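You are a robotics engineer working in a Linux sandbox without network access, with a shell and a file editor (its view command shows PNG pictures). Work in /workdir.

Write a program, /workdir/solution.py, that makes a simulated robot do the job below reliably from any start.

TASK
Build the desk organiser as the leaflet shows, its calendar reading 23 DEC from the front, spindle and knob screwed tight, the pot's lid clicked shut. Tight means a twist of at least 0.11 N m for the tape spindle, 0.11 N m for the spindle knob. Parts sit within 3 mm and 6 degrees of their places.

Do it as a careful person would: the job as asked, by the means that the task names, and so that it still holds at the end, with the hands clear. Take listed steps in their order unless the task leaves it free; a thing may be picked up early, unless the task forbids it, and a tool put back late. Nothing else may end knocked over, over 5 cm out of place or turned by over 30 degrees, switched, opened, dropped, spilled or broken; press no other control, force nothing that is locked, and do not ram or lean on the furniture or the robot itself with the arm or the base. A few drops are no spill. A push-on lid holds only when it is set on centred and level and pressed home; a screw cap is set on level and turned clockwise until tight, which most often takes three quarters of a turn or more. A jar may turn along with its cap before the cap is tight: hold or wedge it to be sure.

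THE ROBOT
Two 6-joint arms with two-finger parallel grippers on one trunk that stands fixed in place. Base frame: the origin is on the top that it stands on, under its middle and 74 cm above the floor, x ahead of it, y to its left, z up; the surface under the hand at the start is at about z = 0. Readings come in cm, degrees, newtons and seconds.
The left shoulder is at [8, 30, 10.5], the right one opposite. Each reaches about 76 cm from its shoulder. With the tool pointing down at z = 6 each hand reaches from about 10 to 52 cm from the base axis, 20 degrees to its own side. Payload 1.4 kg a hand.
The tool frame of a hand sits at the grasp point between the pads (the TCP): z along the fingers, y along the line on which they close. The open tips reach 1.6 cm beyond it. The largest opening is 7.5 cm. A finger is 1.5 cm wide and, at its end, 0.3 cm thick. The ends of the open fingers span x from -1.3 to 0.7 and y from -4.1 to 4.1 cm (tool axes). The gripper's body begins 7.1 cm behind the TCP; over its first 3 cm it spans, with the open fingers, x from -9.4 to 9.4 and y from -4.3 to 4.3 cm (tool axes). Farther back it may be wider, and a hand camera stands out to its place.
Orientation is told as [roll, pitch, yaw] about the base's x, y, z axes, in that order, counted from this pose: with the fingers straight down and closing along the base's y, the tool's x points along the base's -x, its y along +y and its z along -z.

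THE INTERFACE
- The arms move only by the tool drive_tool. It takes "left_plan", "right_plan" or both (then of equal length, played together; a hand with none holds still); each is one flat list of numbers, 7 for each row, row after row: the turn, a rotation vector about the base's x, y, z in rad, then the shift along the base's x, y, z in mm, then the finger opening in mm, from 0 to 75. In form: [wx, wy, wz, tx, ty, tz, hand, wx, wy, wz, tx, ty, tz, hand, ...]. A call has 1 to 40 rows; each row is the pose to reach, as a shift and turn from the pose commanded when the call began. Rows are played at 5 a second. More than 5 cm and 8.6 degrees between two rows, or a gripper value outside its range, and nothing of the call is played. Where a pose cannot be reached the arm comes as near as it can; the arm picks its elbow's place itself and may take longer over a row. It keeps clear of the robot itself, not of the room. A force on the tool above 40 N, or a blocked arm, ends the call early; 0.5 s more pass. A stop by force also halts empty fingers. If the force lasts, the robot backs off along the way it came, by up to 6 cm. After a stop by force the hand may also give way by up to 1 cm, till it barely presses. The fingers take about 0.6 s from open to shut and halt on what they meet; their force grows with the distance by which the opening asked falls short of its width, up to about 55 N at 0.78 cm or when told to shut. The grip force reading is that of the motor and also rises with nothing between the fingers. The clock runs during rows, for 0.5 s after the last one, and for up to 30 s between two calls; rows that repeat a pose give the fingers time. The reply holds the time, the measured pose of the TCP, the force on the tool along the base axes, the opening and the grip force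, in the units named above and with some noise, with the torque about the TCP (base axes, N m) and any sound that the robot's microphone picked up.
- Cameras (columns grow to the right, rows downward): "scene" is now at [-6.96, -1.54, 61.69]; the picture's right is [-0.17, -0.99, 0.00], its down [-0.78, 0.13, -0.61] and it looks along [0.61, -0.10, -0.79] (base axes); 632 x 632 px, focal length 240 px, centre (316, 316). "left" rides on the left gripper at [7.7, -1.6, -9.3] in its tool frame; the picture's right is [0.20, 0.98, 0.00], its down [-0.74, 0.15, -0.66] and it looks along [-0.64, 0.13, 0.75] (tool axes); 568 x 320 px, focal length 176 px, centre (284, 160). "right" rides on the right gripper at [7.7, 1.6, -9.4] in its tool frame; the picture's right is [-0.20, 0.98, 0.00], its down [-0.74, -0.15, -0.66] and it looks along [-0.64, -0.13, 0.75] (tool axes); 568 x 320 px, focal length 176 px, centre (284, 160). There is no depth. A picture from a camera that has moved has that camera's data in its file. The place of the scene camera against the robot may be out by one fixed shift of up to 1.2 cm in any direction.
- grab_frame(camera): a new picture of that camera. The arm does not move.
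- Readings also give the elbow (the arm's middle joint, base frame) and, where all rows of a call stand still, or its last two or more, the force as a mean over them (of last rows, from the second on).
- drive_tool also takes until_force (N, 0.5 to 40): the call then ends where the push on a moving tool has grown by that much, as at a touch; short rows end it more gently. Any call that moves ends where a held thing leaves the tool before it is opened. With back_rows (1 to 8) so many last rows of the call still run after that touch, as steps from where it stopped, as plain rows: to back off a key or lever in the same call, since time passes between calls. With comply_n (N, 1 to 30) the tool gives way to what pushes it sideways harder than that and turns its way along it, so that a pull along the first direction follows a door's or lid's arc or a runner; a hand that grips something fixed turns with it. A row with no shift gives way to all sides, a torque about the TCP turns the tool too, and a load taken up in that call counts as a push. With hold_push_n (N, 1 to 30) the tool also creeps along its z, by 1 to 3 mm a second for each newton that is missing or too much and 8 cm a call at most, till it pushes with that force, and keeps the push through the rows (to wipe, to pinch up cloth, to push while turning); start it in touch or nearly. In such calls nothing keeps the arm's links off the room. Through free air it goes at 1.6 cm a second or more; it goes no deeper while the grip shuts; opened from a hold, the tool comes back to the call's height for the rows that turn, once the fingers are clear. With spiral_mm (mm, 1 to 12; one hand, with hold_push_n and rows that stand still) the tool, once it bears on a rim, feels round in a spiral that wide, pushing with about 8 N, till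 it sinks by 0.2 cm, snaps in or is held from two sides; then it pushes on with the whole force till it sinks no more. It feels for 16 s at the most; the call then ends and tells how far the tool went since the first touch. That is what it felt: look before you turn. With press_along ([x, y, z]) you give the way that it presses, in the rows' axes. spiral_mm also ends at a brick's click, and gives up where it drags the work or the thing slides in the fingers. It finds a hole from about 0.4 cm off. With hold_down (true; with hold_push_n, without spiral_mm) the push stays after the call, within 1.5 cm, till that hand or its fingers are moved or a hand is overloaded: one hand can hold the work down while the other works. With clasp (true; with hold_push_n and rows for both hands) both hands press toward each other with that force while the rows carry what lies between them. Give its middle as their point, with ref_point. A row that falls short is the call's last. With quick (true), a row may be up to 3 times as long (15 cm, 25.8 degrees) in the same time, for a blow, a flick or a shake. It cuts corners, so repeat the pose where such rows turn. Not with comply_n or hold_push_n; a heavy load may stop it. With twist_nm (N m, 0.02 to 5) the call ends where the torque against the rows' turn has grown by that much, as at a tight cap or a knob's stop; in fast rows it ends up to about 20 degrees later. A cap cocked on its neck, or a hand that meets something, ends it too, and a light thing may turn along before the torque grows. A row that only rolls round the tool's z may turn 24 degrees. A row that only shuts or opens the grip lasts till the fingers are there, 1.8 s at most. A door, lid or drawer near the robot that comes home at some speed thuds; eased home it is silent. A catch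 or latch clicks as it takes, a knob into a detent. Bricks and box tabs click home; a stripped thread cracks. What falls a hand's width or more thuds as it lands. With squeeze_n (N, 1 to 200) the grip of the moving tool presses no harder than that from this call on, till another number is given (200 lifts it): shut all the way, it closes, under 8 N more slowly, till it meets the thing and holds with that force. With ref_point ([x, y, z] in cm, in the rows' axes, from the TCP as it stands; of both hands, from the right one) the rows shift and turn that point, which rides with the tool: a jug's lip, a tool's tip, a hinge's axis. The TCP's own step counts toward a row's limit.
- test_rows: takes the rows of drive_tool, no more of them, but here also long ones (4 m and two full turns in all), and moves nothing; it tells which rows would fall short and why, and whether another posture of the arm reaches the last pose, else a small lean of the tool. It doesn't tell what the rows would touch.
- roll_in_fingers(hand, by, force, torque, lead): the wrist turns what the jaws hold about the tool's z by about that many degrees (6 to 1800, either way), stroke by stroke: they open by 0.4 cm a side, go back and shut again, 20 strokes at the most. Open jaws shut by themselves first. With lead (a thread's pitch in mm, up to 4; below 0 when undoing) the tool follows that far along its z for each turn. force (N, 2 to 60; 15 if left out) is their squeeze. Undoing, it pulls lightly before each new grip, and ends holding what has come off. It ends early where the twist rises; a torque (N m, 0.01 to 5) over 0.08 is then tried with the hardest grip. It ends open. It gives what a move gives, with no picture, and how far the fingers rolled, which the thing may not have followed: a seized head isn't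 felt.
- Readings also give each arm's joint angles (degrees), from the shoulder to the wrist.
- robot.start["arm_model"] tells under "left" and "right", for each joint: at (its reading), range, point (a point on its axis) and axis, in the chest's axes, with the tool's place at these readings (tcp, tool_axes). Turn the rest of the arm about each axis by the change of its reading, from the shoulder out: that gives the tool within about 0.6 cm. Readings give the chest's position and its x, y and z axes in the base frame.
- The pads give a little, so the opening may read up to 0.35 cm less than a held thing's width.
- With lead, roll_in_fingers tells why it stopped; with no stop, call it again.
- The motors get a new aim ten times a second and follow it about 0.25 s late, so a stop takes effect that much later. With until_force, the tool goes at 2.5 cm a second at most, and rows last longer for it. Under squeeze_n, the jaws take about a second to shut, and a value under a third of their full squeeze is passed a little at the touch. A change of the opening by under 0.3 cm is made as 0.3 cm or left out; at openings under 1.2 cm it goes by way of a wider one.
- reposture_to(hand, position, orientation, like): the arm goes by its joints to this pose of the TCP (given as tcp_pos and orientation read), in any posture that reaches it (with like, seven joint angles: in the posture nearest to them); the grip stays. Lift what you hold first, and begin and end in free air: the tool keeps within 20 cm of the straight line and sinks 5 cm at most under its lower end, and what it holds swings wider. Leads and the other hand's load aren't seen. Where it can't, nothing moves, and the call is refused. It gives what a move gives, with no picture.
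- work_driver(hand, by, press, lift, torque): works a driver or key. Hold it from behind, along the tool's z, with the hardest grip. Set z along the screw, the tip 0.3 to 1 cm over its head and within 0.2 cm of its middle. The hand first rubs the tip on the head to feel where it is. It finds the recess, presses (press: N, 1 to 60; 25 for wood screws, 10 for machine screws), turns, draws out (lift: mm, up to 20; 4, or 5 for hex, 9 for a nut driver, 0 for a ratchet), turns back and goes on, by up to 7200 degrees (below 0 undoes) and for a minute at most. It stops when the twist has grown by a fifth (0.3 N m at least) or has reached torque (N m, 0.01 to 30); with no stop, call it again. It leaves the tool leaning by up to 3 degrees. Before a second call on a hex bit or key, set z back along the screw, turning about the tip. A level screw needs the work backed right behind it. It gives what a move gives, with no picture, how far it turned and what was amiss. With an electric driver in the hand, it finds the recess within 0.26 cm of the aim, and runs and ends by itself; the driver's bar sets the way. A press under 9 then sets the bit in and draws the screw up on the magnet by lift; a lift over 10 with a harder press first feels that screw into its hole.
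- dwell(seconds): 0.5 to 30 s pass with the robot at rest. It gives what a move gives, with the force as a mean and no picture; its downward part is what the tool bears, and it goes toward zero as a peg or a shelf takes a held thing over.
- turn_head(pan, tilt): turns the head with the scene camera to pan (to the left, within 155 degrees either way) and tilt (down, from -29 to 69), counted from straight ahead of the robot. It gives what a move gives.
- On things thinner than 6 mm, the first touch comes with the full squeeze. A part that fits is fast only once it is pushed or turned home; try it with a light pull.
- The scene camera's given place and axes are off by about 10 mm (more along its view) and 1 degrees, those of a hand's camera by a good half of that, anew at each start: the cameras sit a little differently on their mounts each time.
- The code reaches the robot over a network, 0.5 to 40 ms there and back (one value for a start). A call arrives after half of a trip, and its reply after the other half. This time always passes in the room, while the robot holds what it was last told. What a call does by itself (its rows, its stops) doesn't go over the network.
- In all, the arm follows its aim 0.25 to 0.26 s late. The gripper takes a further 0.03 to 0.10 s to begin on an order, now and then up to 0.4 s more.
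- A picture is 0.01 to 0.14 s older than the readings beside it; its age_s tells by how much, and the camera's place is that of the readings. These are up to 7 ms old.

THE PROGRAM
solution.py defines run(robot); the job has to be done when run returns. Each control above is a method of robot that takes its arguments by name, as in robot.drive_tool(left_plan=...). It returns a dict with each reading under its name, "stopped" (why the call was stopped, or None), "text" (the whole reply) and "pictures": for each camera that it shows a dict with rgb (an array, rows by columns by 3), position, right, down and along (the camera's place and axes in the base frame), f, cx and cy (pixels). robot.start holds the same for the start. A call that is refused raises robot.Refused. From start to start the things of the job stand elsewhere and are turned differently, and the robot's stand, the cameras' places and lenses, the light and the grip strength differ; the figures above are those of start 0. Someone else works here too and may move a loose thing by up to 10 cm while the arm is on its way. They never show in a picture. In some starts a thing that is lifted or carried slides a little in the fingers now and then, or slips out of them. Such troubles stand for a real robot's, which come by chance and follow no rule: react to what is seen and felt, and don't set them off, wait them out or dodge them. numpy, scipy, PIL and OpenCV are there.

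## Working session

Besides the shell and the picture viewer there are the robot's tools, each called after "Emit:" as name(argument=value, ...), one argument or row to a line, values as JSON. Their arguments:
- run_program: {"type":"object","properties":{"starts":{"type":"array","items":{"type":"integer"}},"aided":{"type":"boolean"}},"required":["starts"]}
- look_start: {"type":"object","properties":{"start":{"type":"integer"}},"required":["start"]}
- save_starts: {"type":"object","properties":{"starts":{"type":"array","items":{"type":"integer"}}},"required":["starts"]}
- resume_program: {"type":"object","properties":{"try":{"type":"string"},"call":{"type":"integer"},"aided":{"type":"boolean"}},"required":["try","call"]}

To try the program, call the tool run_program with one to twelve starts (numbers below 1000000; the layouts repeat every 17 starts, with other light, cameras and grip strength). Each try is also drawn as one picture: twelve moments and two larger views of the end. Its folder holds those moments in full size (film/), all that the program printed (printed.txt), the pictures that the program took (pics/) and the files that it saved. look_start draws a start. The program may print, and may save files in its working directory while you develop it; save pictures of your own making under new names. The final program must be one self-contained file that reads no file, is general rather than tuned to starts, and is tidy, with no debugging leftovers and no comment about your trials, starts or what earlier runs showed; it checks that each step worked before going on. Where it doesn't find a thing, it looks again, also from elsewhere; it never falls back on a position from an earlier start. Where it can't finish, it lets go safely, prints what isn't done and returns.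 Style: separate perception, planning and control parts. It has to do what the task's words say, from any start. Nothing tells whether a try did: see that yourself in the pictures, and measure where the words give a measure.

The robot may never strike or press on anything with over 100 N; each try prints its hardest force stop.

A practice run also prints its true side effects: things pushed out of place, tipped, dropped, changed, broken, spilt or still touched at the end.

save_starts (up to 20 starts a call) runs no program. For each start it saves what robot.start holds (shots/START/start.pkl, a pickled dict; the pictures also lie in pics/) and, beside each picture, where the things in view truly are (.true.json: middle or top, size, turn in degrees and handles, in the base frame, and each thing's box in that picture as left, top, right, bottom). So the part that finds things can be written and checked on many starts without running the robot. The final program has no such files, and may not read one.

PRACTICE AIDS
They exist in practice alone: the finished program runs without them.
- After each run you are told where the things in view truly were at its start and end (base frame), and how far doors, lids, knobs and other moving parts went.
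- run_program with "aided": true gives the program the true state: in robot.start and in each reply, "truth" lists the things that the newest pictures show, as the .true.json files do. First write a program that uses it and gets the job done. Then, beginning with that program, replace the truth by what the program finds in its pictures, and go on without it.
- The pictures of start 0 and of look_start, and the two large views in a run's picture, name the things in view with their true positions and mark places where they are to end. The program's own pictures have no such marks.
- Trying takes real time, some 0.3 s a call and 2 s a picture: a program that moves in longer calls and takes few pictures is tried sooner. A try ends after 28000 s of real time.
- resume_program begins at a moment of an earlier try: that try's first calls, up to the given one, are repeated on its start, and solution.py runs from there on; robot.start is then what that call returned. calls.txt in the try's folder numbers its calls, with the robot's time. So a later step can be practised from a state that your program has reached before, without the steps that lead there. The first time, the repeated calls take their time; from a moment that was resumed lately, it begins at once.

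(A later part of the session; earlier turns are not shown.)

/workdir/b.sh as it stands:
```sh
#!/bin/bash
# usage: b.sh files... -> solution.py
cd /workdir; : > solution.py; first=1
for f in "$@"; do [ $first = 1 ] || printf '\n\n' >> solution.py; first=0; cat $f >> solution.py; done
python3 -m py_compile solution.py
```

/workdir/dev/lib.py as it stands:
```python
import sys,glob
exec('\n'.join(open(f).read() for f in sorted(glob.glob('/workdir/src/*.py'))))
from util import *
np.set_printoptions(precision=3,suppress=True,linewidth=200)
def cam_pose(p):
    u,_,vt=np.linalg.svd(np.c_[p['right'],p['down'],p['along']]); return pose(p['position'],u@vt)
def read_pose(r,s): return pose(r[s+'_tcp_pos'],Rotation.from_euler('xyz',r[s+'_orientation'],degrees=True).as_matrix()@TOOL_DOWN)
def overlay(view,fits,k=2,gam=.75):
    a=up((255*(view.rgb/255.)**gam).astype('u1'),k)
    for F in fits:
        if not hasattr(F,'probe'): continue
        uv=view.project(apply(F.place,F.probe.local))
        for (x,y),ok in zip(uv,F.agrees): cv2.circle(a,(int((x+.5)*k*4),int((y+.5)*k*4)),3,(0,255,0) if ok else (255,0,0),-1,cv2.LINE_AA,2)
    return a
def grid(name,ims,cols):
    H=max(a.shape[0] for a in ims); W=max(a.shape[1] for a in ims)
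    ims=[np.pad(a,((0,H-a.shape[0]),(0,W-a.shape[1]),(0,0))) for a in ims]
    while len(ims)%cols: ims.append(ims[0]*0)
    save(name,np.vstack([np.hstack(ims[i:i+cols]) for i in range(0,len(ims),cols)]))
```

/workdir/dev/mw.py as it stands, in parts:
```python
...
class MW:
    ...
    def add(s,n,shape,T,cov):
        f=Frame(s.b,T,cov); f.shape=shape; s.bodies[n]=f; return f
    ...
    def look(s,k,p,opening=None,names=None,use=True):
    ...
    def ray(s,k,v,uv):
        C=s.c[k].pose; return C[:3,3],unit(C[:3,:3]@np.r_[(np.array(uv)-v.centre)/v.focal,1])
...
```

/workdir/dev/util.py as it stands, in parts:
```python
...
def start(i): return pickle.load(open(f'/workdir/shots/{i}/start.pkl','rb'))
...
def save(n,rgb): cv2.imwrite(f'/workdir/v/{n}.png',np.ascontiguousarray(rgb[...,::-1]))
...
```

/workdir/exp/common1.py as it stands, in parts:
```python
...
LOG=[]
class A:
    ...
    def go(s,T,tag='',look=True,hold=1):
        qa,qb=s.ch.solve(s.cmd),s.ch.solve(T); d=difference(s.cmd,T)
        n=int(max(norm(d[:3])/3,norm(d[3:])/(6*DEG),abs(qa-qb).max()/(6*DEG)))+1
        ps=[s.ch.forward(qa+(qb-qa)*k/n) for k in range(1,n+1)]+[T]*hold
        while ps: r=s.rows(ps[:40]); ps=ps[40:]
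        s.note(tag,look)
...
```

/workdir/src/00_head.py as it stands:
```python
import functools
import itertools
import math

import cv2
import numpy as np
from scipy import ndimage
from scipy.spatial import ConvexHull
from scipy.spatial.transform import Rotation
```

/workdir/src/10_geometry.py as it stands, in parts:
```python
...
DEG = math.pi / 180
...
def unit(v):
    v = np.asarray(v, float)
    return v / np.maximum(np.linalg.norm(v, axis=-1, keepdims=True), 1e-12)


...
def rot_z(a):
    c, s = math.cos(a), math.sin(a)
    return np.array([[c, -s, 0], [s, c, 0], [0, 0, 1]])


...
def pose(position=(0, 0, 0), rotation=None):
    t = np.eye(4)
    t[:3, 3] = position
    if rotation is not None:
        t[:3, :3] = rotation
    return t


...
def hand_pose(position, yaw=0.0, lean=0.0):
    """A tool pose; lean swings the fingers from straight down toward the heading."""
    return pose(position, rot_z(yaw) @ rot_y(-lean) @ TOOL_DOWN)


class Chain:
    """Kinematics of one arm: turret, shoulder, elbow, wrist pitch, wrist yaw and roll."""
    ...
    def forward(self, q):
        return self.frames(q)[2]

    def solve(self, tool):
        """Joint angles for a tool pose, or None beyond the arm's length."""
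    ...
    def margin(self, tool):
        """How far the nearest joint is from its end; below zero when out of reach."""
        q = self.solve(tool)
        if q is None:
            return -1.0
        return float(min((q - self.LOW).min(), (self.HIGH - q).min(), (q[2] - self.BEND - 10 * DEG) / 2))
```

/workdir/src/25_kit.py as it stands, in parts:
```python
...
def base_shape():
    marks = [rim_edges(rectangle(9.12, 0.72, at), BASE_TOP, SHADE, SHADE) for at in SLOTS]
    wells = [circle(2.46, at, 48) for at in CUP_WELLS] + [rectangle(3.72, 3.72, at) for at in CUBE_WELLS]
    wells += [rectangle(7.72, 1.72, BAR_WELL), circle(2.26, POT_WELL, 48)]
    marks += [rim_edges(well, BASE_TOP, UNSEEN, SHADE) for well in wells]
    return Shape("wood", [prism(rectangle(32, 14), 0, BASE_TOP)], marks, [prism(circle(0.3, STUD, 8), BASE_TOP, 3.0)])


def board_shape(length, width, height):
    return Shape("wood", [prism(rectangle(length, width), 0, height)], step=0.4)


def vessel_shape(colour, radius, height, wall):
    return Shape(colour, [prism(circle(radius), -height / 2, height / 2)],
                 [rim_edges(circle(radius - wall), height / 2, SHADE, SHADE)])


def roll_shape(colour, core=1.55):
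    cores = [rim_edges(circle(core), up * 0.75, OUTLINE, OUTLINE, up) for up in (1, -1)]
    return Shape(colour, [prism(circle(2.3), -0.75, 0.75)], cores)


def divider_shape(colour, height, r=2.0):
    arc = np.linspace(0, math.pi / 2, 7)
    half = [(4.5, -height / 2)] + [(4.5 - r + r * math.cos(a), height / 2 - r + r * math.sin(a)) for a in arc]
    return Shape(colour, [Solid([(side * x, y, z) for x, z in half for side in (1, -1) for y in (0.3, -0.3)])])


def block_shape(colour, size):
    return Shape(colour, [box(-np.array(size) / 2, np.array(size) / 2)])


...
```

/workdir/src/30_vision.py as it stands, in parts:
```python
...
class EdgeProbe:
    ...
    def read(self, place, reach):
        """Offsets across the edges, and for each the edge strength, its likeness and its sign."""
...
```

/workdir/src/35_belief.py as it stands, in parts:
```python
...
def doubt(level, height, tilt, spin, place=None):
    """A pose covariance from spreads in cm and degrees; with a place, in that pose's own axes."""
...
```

View /workdir/v/a.png

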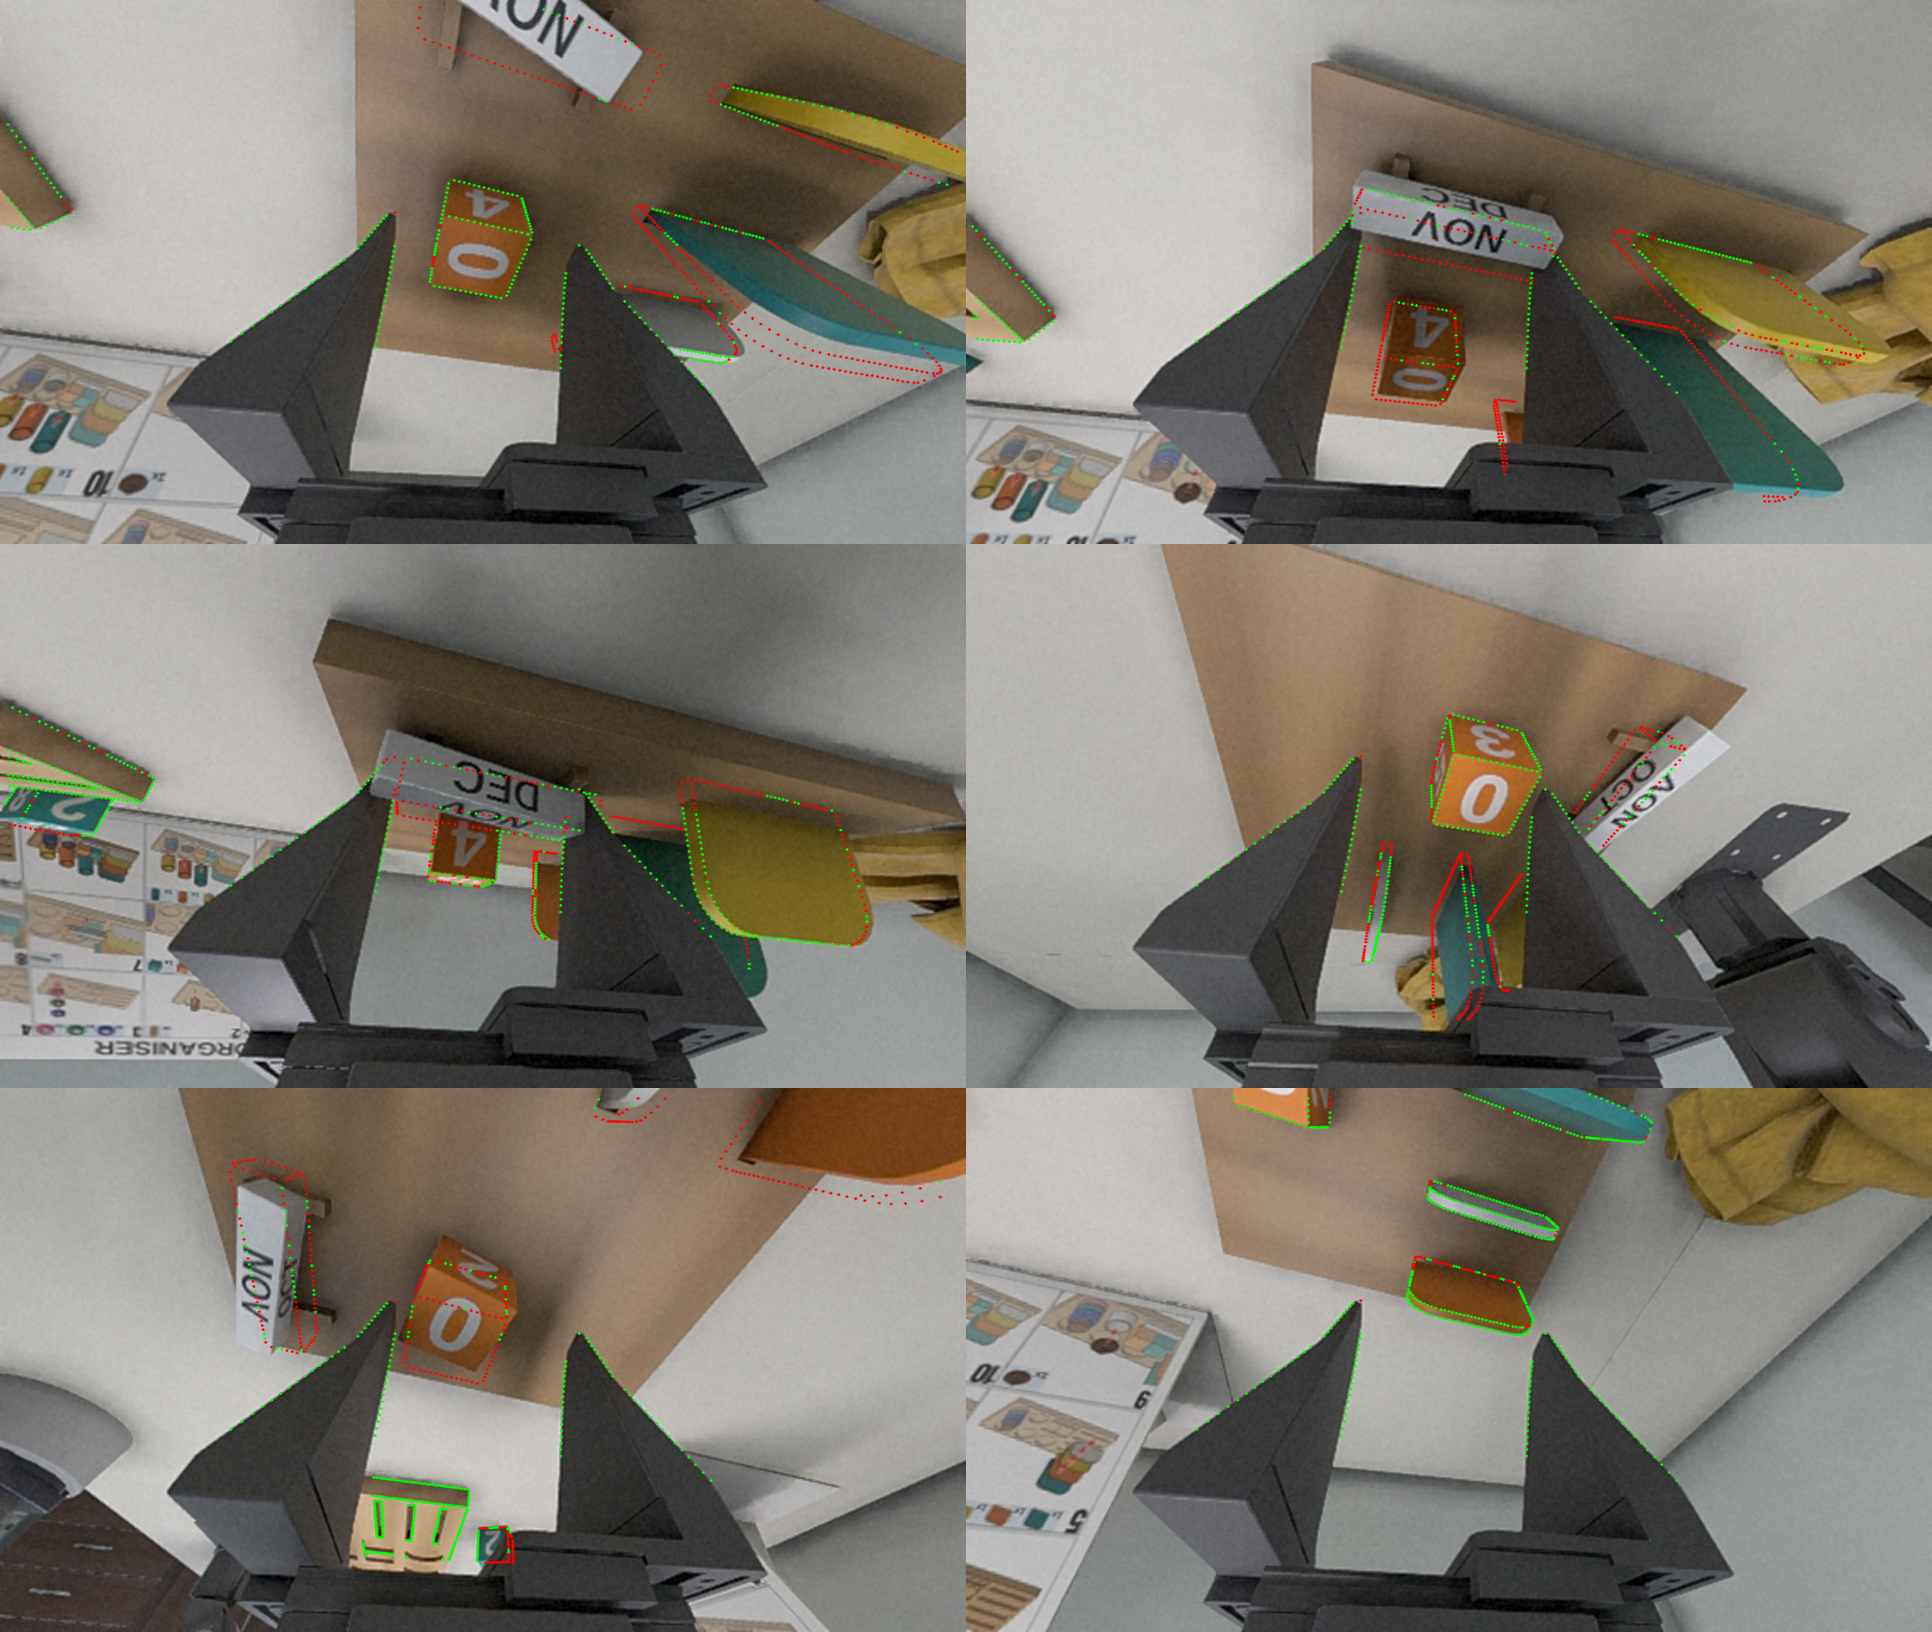

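View /workdir/v/b.png

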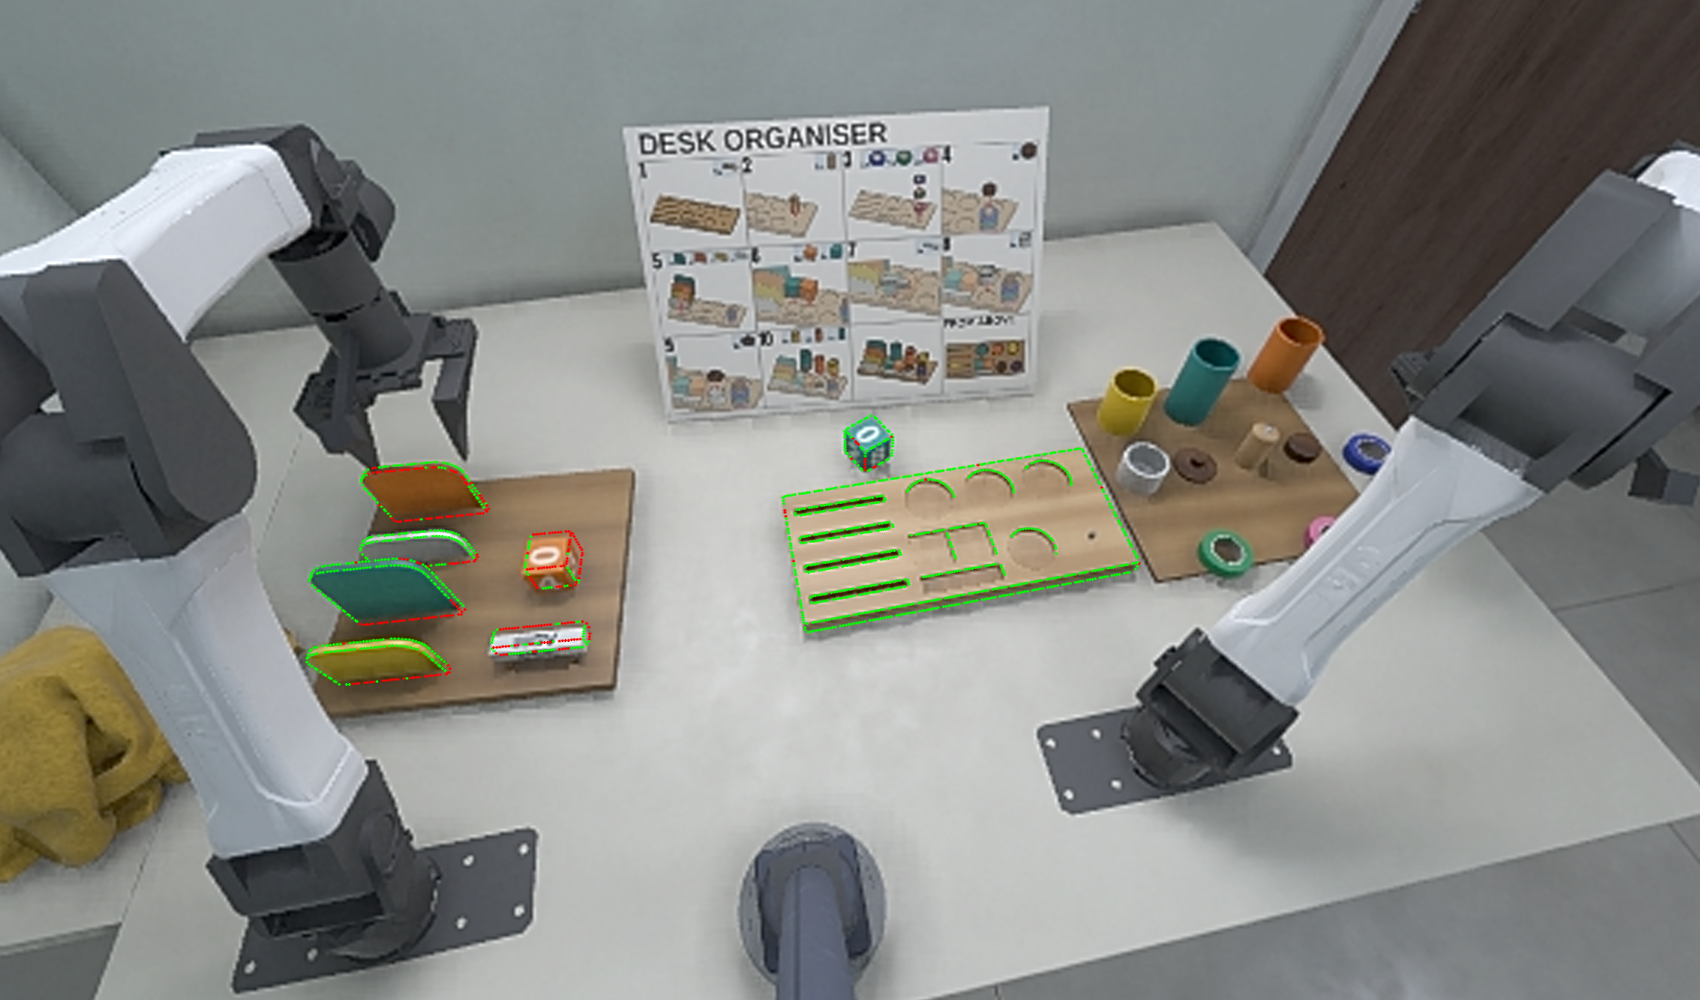

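```bash
cd /workdir/dev; cat ../runs/002_start0/calls.txt | cut -c1-150 | sed -n 26,42p; grep -i -n "stop\|reach" ../runs/002_start0/printed.txt | head; cat > m7.py <<'E'
from mw import *
st=start(0); w=MW(st)
w.add('base',base_shape(),pose([28.4,-18.3,0],rot_z(-89*DEG)),doubt(.02,.005,.01,.3))
def part(n,sh,p,yaw): w.add(n,sh,pose(p,rot_z(yaw*DEG)),doubt(.04,.03,.3,.4))
part('teal',vessel_shape('teal',2.4,9,.25),[39.3,-48.5,5.3],0);part('blue',roll_shape('blue'),[29.9,-65,.75],0)
part('cube',block_shape('orange',[3.6]*3),[30.5,19.4,3.4],-4); part('bar',block_shape('white',[7.6,1.6,1.6]),[23.1,20,3.1],-94)
v,f=w.look('scene',st['pictures']['scene']); print({n:(round(F.quality,2),int(F.length),round(F.surprise)) for n,F in f.items() if F.length})
def at(x,y,z):
    o,d=w.ray('scene',v,[(x+100)/3-.5,(y+500)/3-.5]); return o+d*(z-o[2])/d[2]
print(at(634,470,1.6),at(615,686,1.6),at(335,711,1.6),at(480,478,1.6))
a,b=at(670,421,0),at(1036,395,0); print('leaflet',a,b)
for px,e in (((624,127),a),((1049,107),b)):
    n=unit(np.cross(Z,a-b))*-1
    o,d=w.ray('scene',v,[(px[0]+100)/3-.5,(px[1]+500)/3-.5]); t=((e-o)@unit(a-b))/(d@unit(a-b)); print(o+t*d,o+t*d-e)
print('table',at(1215,223,0),at(195,336,0),at(1690,815,0),at(820,985,0),at(300,450,0),at(100,990,0))
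E
OMP_NUM_THREADS=1 python3 m7.py; python3 - <<'E'
from util import *
ims=[]
for i in range(17):
    p=start(i)['pictures']['scene']; R=np.c_[p['right'],p['down'],p['along']]
    xs=np.arange(78,-10,-.33); ys=np.arange(58,-80,-.33); P=np.stack(np.broadcast_arrays(xs[:,None],ys[None],1.),-1)
    c=(P-p['position'])@R; uv=(c[...,:2]/c[...,2:]*p['f']+[p['cx']-.5,p['cy']-.5]).astype('f4')
    ims.append(cv2.remap(p['rgb'],uv,None,cv2.INTER_LINEAR))
ims+=[ims[0]*0]*3
save('a',np.vstack([np.hstack(ims[i:i+4]) for i in range(0,20,4)]))
E
```

```text
26 24.9 s grab_frame
27 26.8 s drive_tool
28 26.8 s grab_frame
29 28.7 s drive_tool
30 28.7 s grab_frame
31 32.3 s drive_tool
32 32.3 s grab_frame
33 38.4 s drive_tool
34 38.4 s grab_frame
35 38.4 s grab_frame
2:dict_keys(['stopped', 'text', 'clock', 'left_tcp_pos', 'left_orientation', 'left_wrist_force', 'left_torque', 'left_opening', 'left_gripper_force', 'left_joint angles', 'left_elbow', 'right_tcp_pos', 'right_orientation', 'right_wrist_force', 'right_torque', 'right_opening', 'right_gripper_force', 'right_joint angles', 'right_elbow', 'chest position', 'chest axes', 'head pan, tilt', 'truth', 'pictures', 'arm_model'])
14:left hand out of reach, approached as far as the arm can: row 3 (row 3: joint 4 at its end (1 is at the shoulder); short by 1.4 cm and 0.0 degrees)
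27:dict_keys(['stopped', 'text', 'clock', 'left_tcp_pos', 'left_orientation', 'left_wrist_force', 'left_torque', 'left_opening', 'left_gripper_force', 'left_joint angles', 'left_elbow', 'left hand out of reach, approached as far as the arm can', 'right_tcp_pos', 'right_orientation', 'right_wrist_force', 'right_torque', 'right_opening', 'right_gripper_force', 'right_joint angles', 'right_elbow', "left joints allow a turn about the tool's z of", 'chest position', 'chest axes', 'head pan, tilt', 'truth', 'pictures'])
30:taken dict_keys(['stopped', 'text', 'taken', 'truth', 'pictures']) 0.6961662769317627
{'base': (0.99, 831, 1), 'teal': (0.98, 132, 3), 'blue': (0.8, 84, 0), 'cube': (0.72, 89, 0), 'bar': (0.92, 105, 5)}
[41.496 12.426  1.6  ] [18.762 14.148  1.6  ] [20.906 36.7    1.6  ] [43.346 27.94   1.6  ]
leaflet [49.008  8.757  0.   ] [ 45.269 -33.168   0.   ]
[62.453  7.558 27.039] [13.446 -1.199 27.039]
[ 61.085 -34.578  25.964] [15.816 -1.41  25.964]
table [ 72.939 -70.772   0.   ] [73.682 65.884  0.   ] [ -6.588 -68.162   0.   ] [-4.346  0.542  0.   ] [52.139 48.271  0.   ] [ 4.582 48.741 -0.   ]
```

View /workdir/v/a.png

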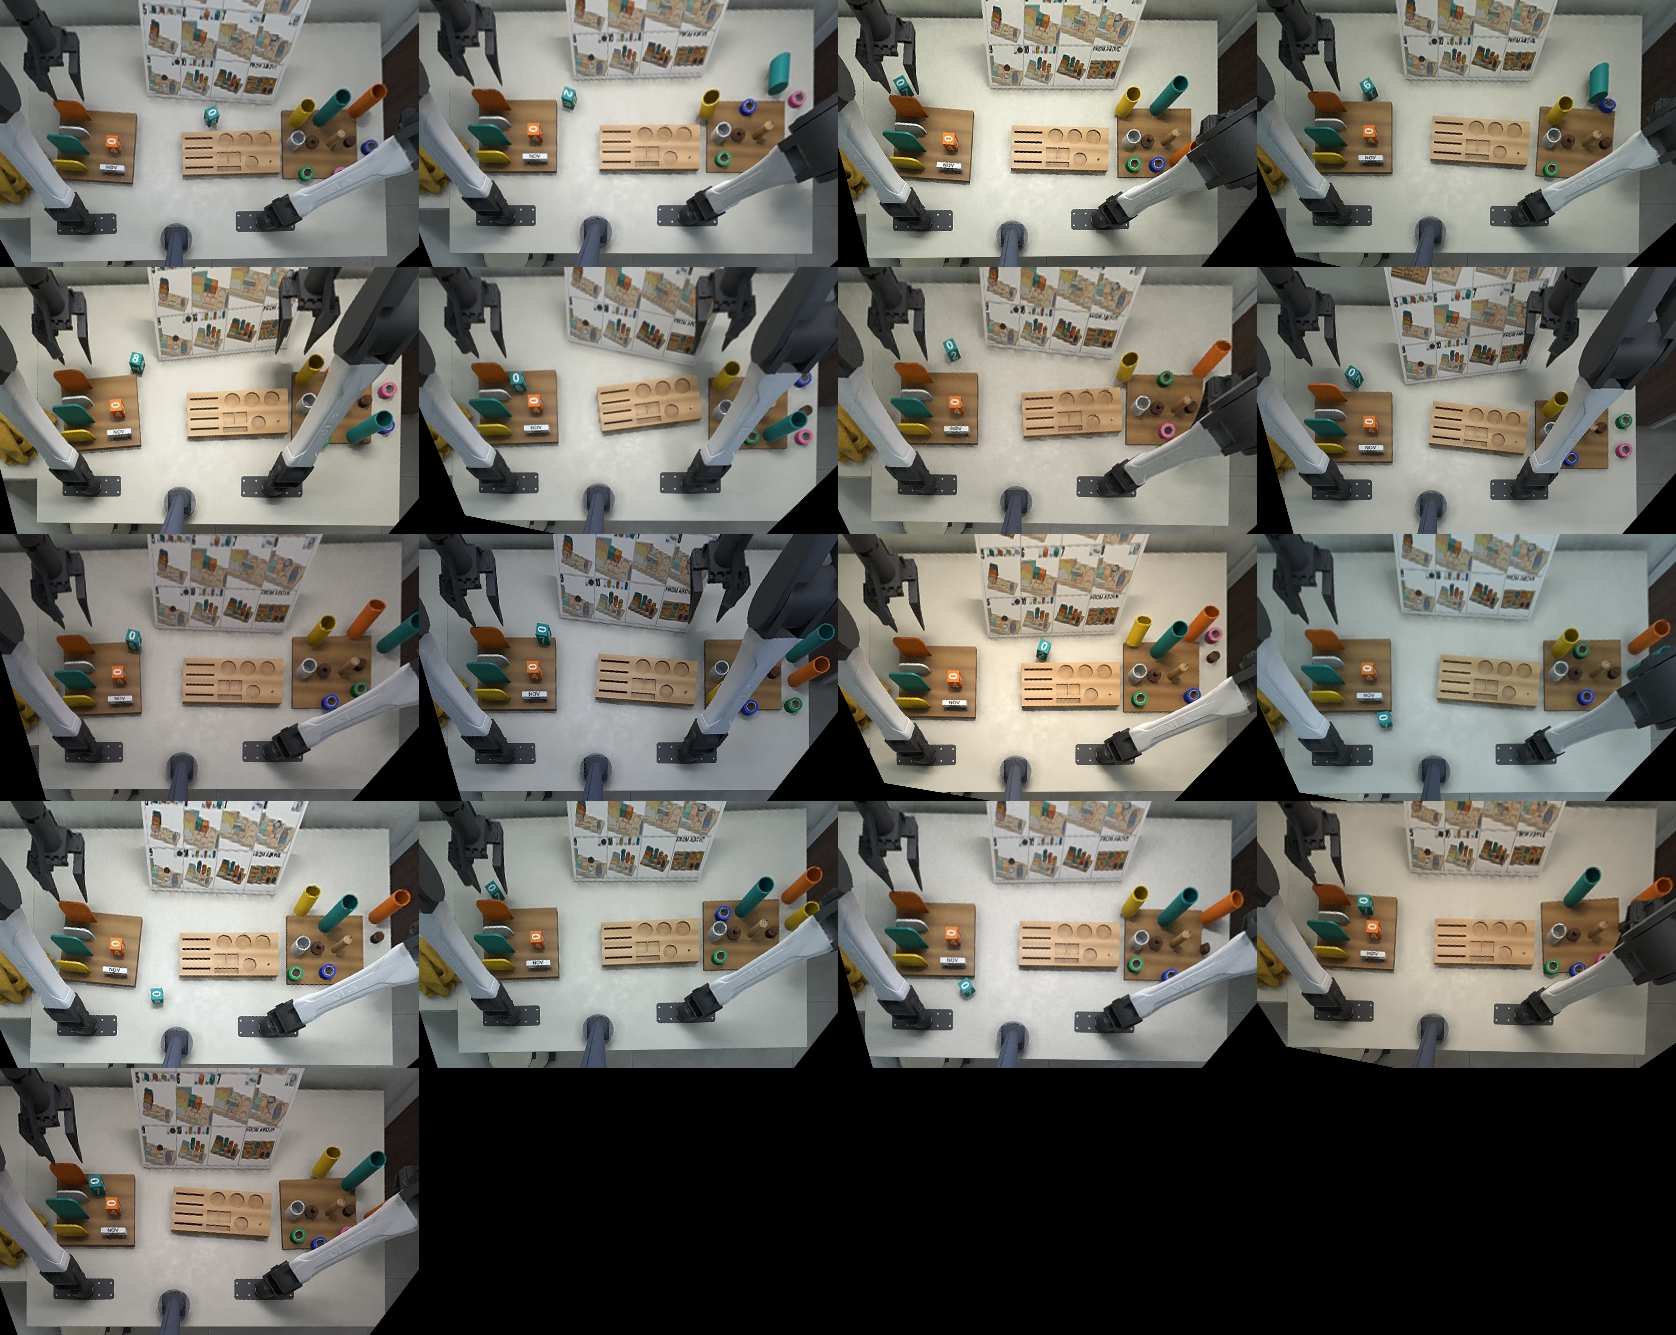

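```bash
cd /workdir/dev; cat > m6.py <<'E'
from mw import *
st=start(0); w=MW(st)
w.add('base',base_shape(),pose([28.4,-18.3,0],rot_z(-89*DEG)),doubt(.02,.005,.01,.3))
w.add('rack',board_shape(23,25,1.6),pose([31.1,25.8,0],rot_z(-4*DEG)),doubt(.4,.005,.01,.3))
def part(n,sh,p,yaw,k=1): w.add(n,sh,pose(p,rot_z(yaw*DEG)),doubt(.04*k,.03,.3,.4*k))
part('cube',block_shape('orange',[3.6]*3),[30.5,19.4,3.4],-4)
part('t',divider_shape('teal',9.5),[29.2,32.5,5.15],-94); part('y',divider_shape('yellow',6.5),[23.7,33,3.65],-94); part('w',divider_shape('white',5),[34.8,32.1,2.9],-94); part('o',divider_shape('orange',8),[40.4,31.7,4.4],-94)
part('tc',block_shape('teal',[3.6]*3),[40.3,-12.2,1.8],-155); part('bar',block_shape('white',[7.6,1.6,1.6]),[23.1,20,3.1],-94)
ps=sorted(glob.glob('../runs/002_start0/pics/*left*.png'))
out=[];V=[]
for rnd in range(2):
  for p in [ps[i] for i in (1,2,3,4,5,6)]:
    P=pic(p); v,f=w.look('left',P,7.5,names=[n for n in w.bodies if n!='rack'])
    print({n:(round(F.quality,2),int(F.length),round(F.surprise)) for n,F in f.items() if F.length})
    if rnd: out.append(overlay(v,f.values(),1.7)); V.append((P,w.c['left'].pose))
print(w.c['left'].local[:3,3], w.h['left'].errors[:12]/DEG)
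grid('a',out,2); pickle.dump(V,open('m6.pkl','wb'))
E
OMP_NUM_THREADS=1 python3 m6.py; cat ../runs/002_start0/pics/035_left.json | head -40 | tr -d '\n '
```

```text
{'fingers': (1.0, 258, 3), 'cube': (0.95, 62, 0), 't': (0.96, 67, 2), 'w': (0.99, 173, 1), 'o': (0.96, 197, 1)}
{'fingers': (0.94, 258, 0), 'base': (0.93, 131, 3), 'cube': (1.0, 164, 2), 't': (0.22, 129, 1), 'y': (0.91, 283, 5), 'o': (0.64, 41, 0), 'bar': (0.84, 322, 6)}
{'fingers': (0.87, 258, 0), 'base': (0.92, 254, 1), 'cube': (0.47, 135, 1), 't': (0.6, 25, 2), 'y': (0.52, 247, 4), 'o': (0.46, 87, 0), 'tc': (0.57, 77, 0), 'bar': (0.4, 290, 0)}
{'fingers': (0.99, 258, 0), 'base': (0.85, 93, 1), 'cube': (0.2, 169, 1), 't': (0.37, 352, 0), 'y': (0.73, 106, 12), 'w': (0.95, 82, 2), 'bar': (0.08, 150, 0)}
{'fingers': (0.98, 258, 0), 'cube': (0.38, 207, 6), 't': (0.4, 208, 0), 'y': (0.71, 29, 0), 'w': (0.15, 82, 0), 'bar': (0.34, 241, 3)}
{'fingers': (1.0, 258, 0), 'base': (1.0, 271, 1), 'cube': (0.14, 175, 0), 'w': (0.41, 23, 1), 'o': (0.72, 81, 2), 'tc': (0.38, 80, 0), 'bar': (0.22, 348, 0)}
{'fingers': (1.0, 258, 0), 'cube': (1.0, 63, 1), 't': (0.96, 73, 0), 'w': (0.99, 173, 0), 'o': (0.94, 197, 0)}
{'fingers': (0.95, 258, 0), 'base': (0.86, 131, 0), 'cube': (0.96, 165, 2), 't': (0.22, 131, 0), 'y': (0.92, 280, 2), 'o': (0.67, 39, 0), 'bar': (0.85, 319, 1)}
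{'fingers': (0.87, 258, 0), 'base': (0.91, 254, 0), 'cube': (0.24, 136, 0), 't': (0.4, 25, 0), 'y': (0.54, 247, 5), 'o': (0.45, 87, 0), 'tc': (0.58, 78, 0), 'bar': (0.39, 287, 0)}
{'fingers': (0.99, 258, 0), 'base': (0.79, 93, 0), 'cube': (0.36, 169, 1), 't': (0.31, 351, 0), 'y': (0.76, 106, 8), 'w': (0.94, 82, 1), 'bar': (0.06, 150, 0)}
{'fingers': (0.99, 258, 0), 'cube': (0.4, 207, 7), 't': (0.42, 207, 0), 'y': (0.76, 29, 0), 'w': (0.15, 82, 0), 'bar': (0.44, 249, 0)}
{'fingers': (1.0, 258, 0), 'base': (1.0, 271, 1), 'cube': (0.1, 175, 0), 'w': (0.5, 23, 1), 'o': (0.75, 81, 1), 'tc': (0.37, 80, 0), 'bar': (0.23, 348, 0)}
[ 7.094 -1.744 -8.657] [ 0.31  -0.195  0.672  2.02   0.651  0.762  0.     0.026  0.044 -0.163  0.883  0.201]
{"position":[22.58,17.59,15.61],"right":[-0.1997,0.9799,-0.0014],"down":[0.7416,0.1521,0.6534],"along":[0.6405,0.1294,-0.757],"f":175.5,"cx":284.0,"cy":160.0,"age_s":0.036}
```

View /workdir/v/a.png

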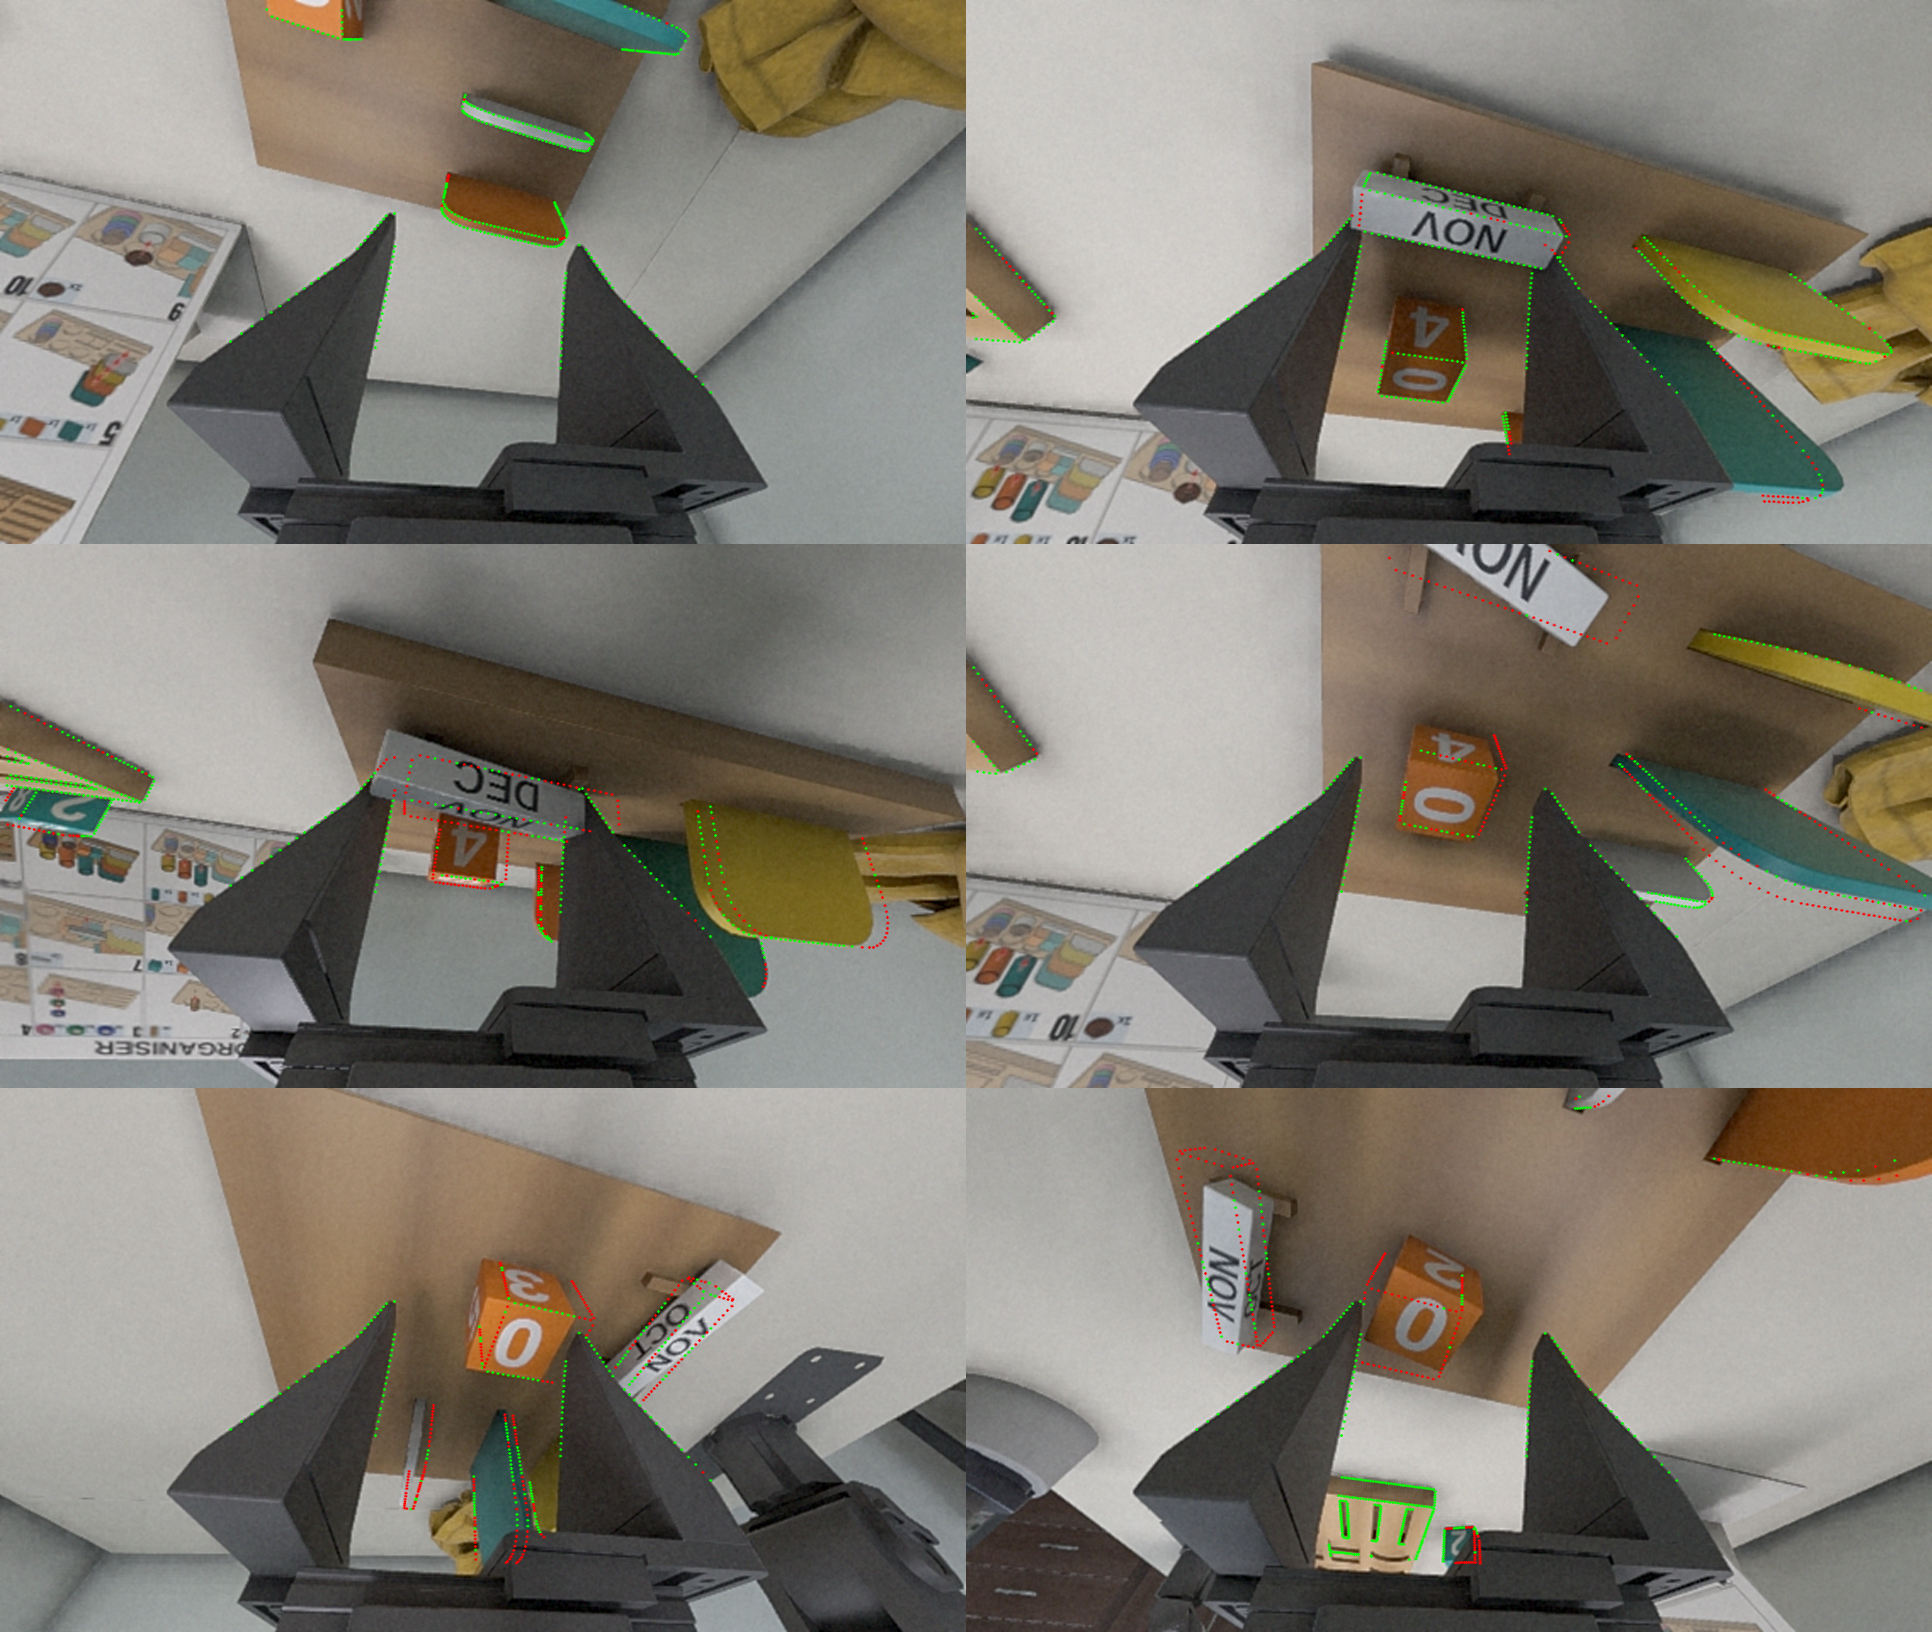

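```bash
cd /workdir; cat > exp/e3.py <<'E'
RP=[([26,-52,16],-30,4),([41,-55,16],-25,6),([27,-33,16],0,4),([26,-12,16],45,4)]
LP=[([23,27,16],-5,8),([37,27,16],0,6),([33,26,16],-90,4),([26,8,16],-45,4)]
PARK={'right':([6,-56,17],-90,8),'left':([26,44,17],35,8)}
def hp(p): return hand_pose(p[0],p[1]*DEG,p[2]*DEG)
def run(robot):
    L=A(robot,'left'); R=A(robot,'right')
    try:
        for a in (L,R):
            p=a.cmd[:3,3].copy(); p[2]=15; a.go(hand_pose(p,0,3*DEG),'up',False,hold=0); a.go(hp(PARK[a.side]),'park',True)
        LOG[-1]['scene']=robot.grab_frame(camera='scene')['pictures']['scene']
        for p in RP: R.go(hp(p),'s')
        R.go(hp(PARK['right']),'up',False)
        for p in LP: L.go(hp(p),'s')
    finally:
        pickle.dump(LOG,open('log.pkl','wb'))
E
./b.sh src/00_head.py src/10_geometry.py exp/common1.py exp/e3.py; cd dev; OMP_NUM_THREADS=1 python3 - <<'E'
from lib import *
exec(open('../exp/e3.py').read())
for s,ps in(('right',RP),('left',LP)):
    ch=Chain([6,30 if s=='left' else -30]); prev=None
    for p in [PARK[s]]+ps+[PARK[s]]:
        q=ch.solve(hp(p)); print(s,p,q/DEG,ch.margin(hp(p))/DEG, prev is not None and min(ch.forward(prev+(q-prev)*k/10)[2,3] for k in range(11))); prev=q
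    for i in range(17):
        p=np.array(start(i)[s+'_tcp_pos']); p[2]=15; print(round(ch.margin(hand_pose(p,0,3*DEG))/DEG),end=' ')
E
```

```text
right ([6, -56, 17], -90, 8) [-90.      0.437  93.001  78.562   0.      0.   ] 9.438042317263044 False
right ([26, -52, 16], -30, 4) [-46.01   11.844  82.902  81.409  -1.102 -15.973] 6.591180370215655 16.0Traceback (most recent call last):
  File "<stdin>", line 6, in <module>
TypeError: unsupported operand type(s) for /: 'NoneType' and 'float'
```

```bash
cd /workdir; sed -i 's/(\[41,-55,16\],-25,6)/([39,-53,16],-25,14)/' exp/e3.py; ./b.sh src/00_head.py src/10_geometry.py exp/common1.py exp/e3.py; cd dev; OMP_NUM_THREADS=1 python3 - <<'E'
from lib import *
exec(open('../exp/e3.py').read())
for s,ps in(('right',RP),('left',LP)):
    ch=Chain([6,30 if s=='left' else -30]); prev=None
    for p in [PARK[s]]+ps+[PARK[s]]:
        q=ch.solve(hp(p)); print(s,p,q/DEG,ch.margin(hp(p))/DEG, prev is not None and min(ch.forward(prev+(q-prev)*k/10)[2,3] for k in range(11))); prev=q
    for i in range(17):
        p=np.array(start(i)[s+'_tcp_pos']); p[2]=15; print(round(ch.margin(hand_pose(p,0,3*DEG))/DEG),end=' ')
E
```

```text
right ([6, -56, 17], -90, 8) [-90.      0.437  93.001  78.562   0.      0.   ] 9.438042317263044 False
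right ([26, -52, 16], -30, 4) [-46.01   11.844  82.902  81.409  -1.102 -15.973] 6.591180370215655 16.0
right ([39, -53, 16], -25, 14) [-34.816  27.893  60.782  77.522  -2.364  -9.53 ] 10.477933918901016 16.0
right ([27, -33, 16], 0, 4) [ -7.058  -6.665 102.295  80.401  -0.491  -7.041] 7.599488938819232 16.0
right ([26, -12, 16], 45, 4) [42.31   5.748 89.987 80.269 -0.188 -2.684] 7.730669915605781 16.000000000000007
right ([6, -56, 17], -90, 8) [-90.      0.437  93.001  78.562   0.      0.   ] 9.438042317263044 16.000000000000007
4 8 8 3 5 5 8 5 4 5 4 8 4 3 4 8 3 left ([26, 44, 17], 35, 8) [34.993 -2.995 96.351 78.643 -0.001 -0.007] 9.356550939383364 False
left ([23, 27, 16], -5, 8) [ -9.479 -18.702 111.23   79.496  -0.623  -4.435] 8.503665747530455 16.000000000000014
left ([37, 27, 16], 0, 6) [-5.097 13.43  80.767 79.827 -0.532 -5.069] 8.172799700794117 16.0
left ([33, 26, 16], -90, 4) [-14.989   1.803  94.168  82.993   3.864  74.976] 5.00719662659417 16.0
left ([26, 8, 16], -45, 4) [-47.459  12.109  82.581  81.313  -0.172  -2.453] 6.686852955935211 15.999999999999993
left ([26, 44, 17], 35, 8) [34.993 -2.995 96.351 78.643 -0.001 -0.007] 9.356550939383364 16.0
5 5 5 5 5 5 5 5 5 5 5 5 5 5 5 5 5 
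```

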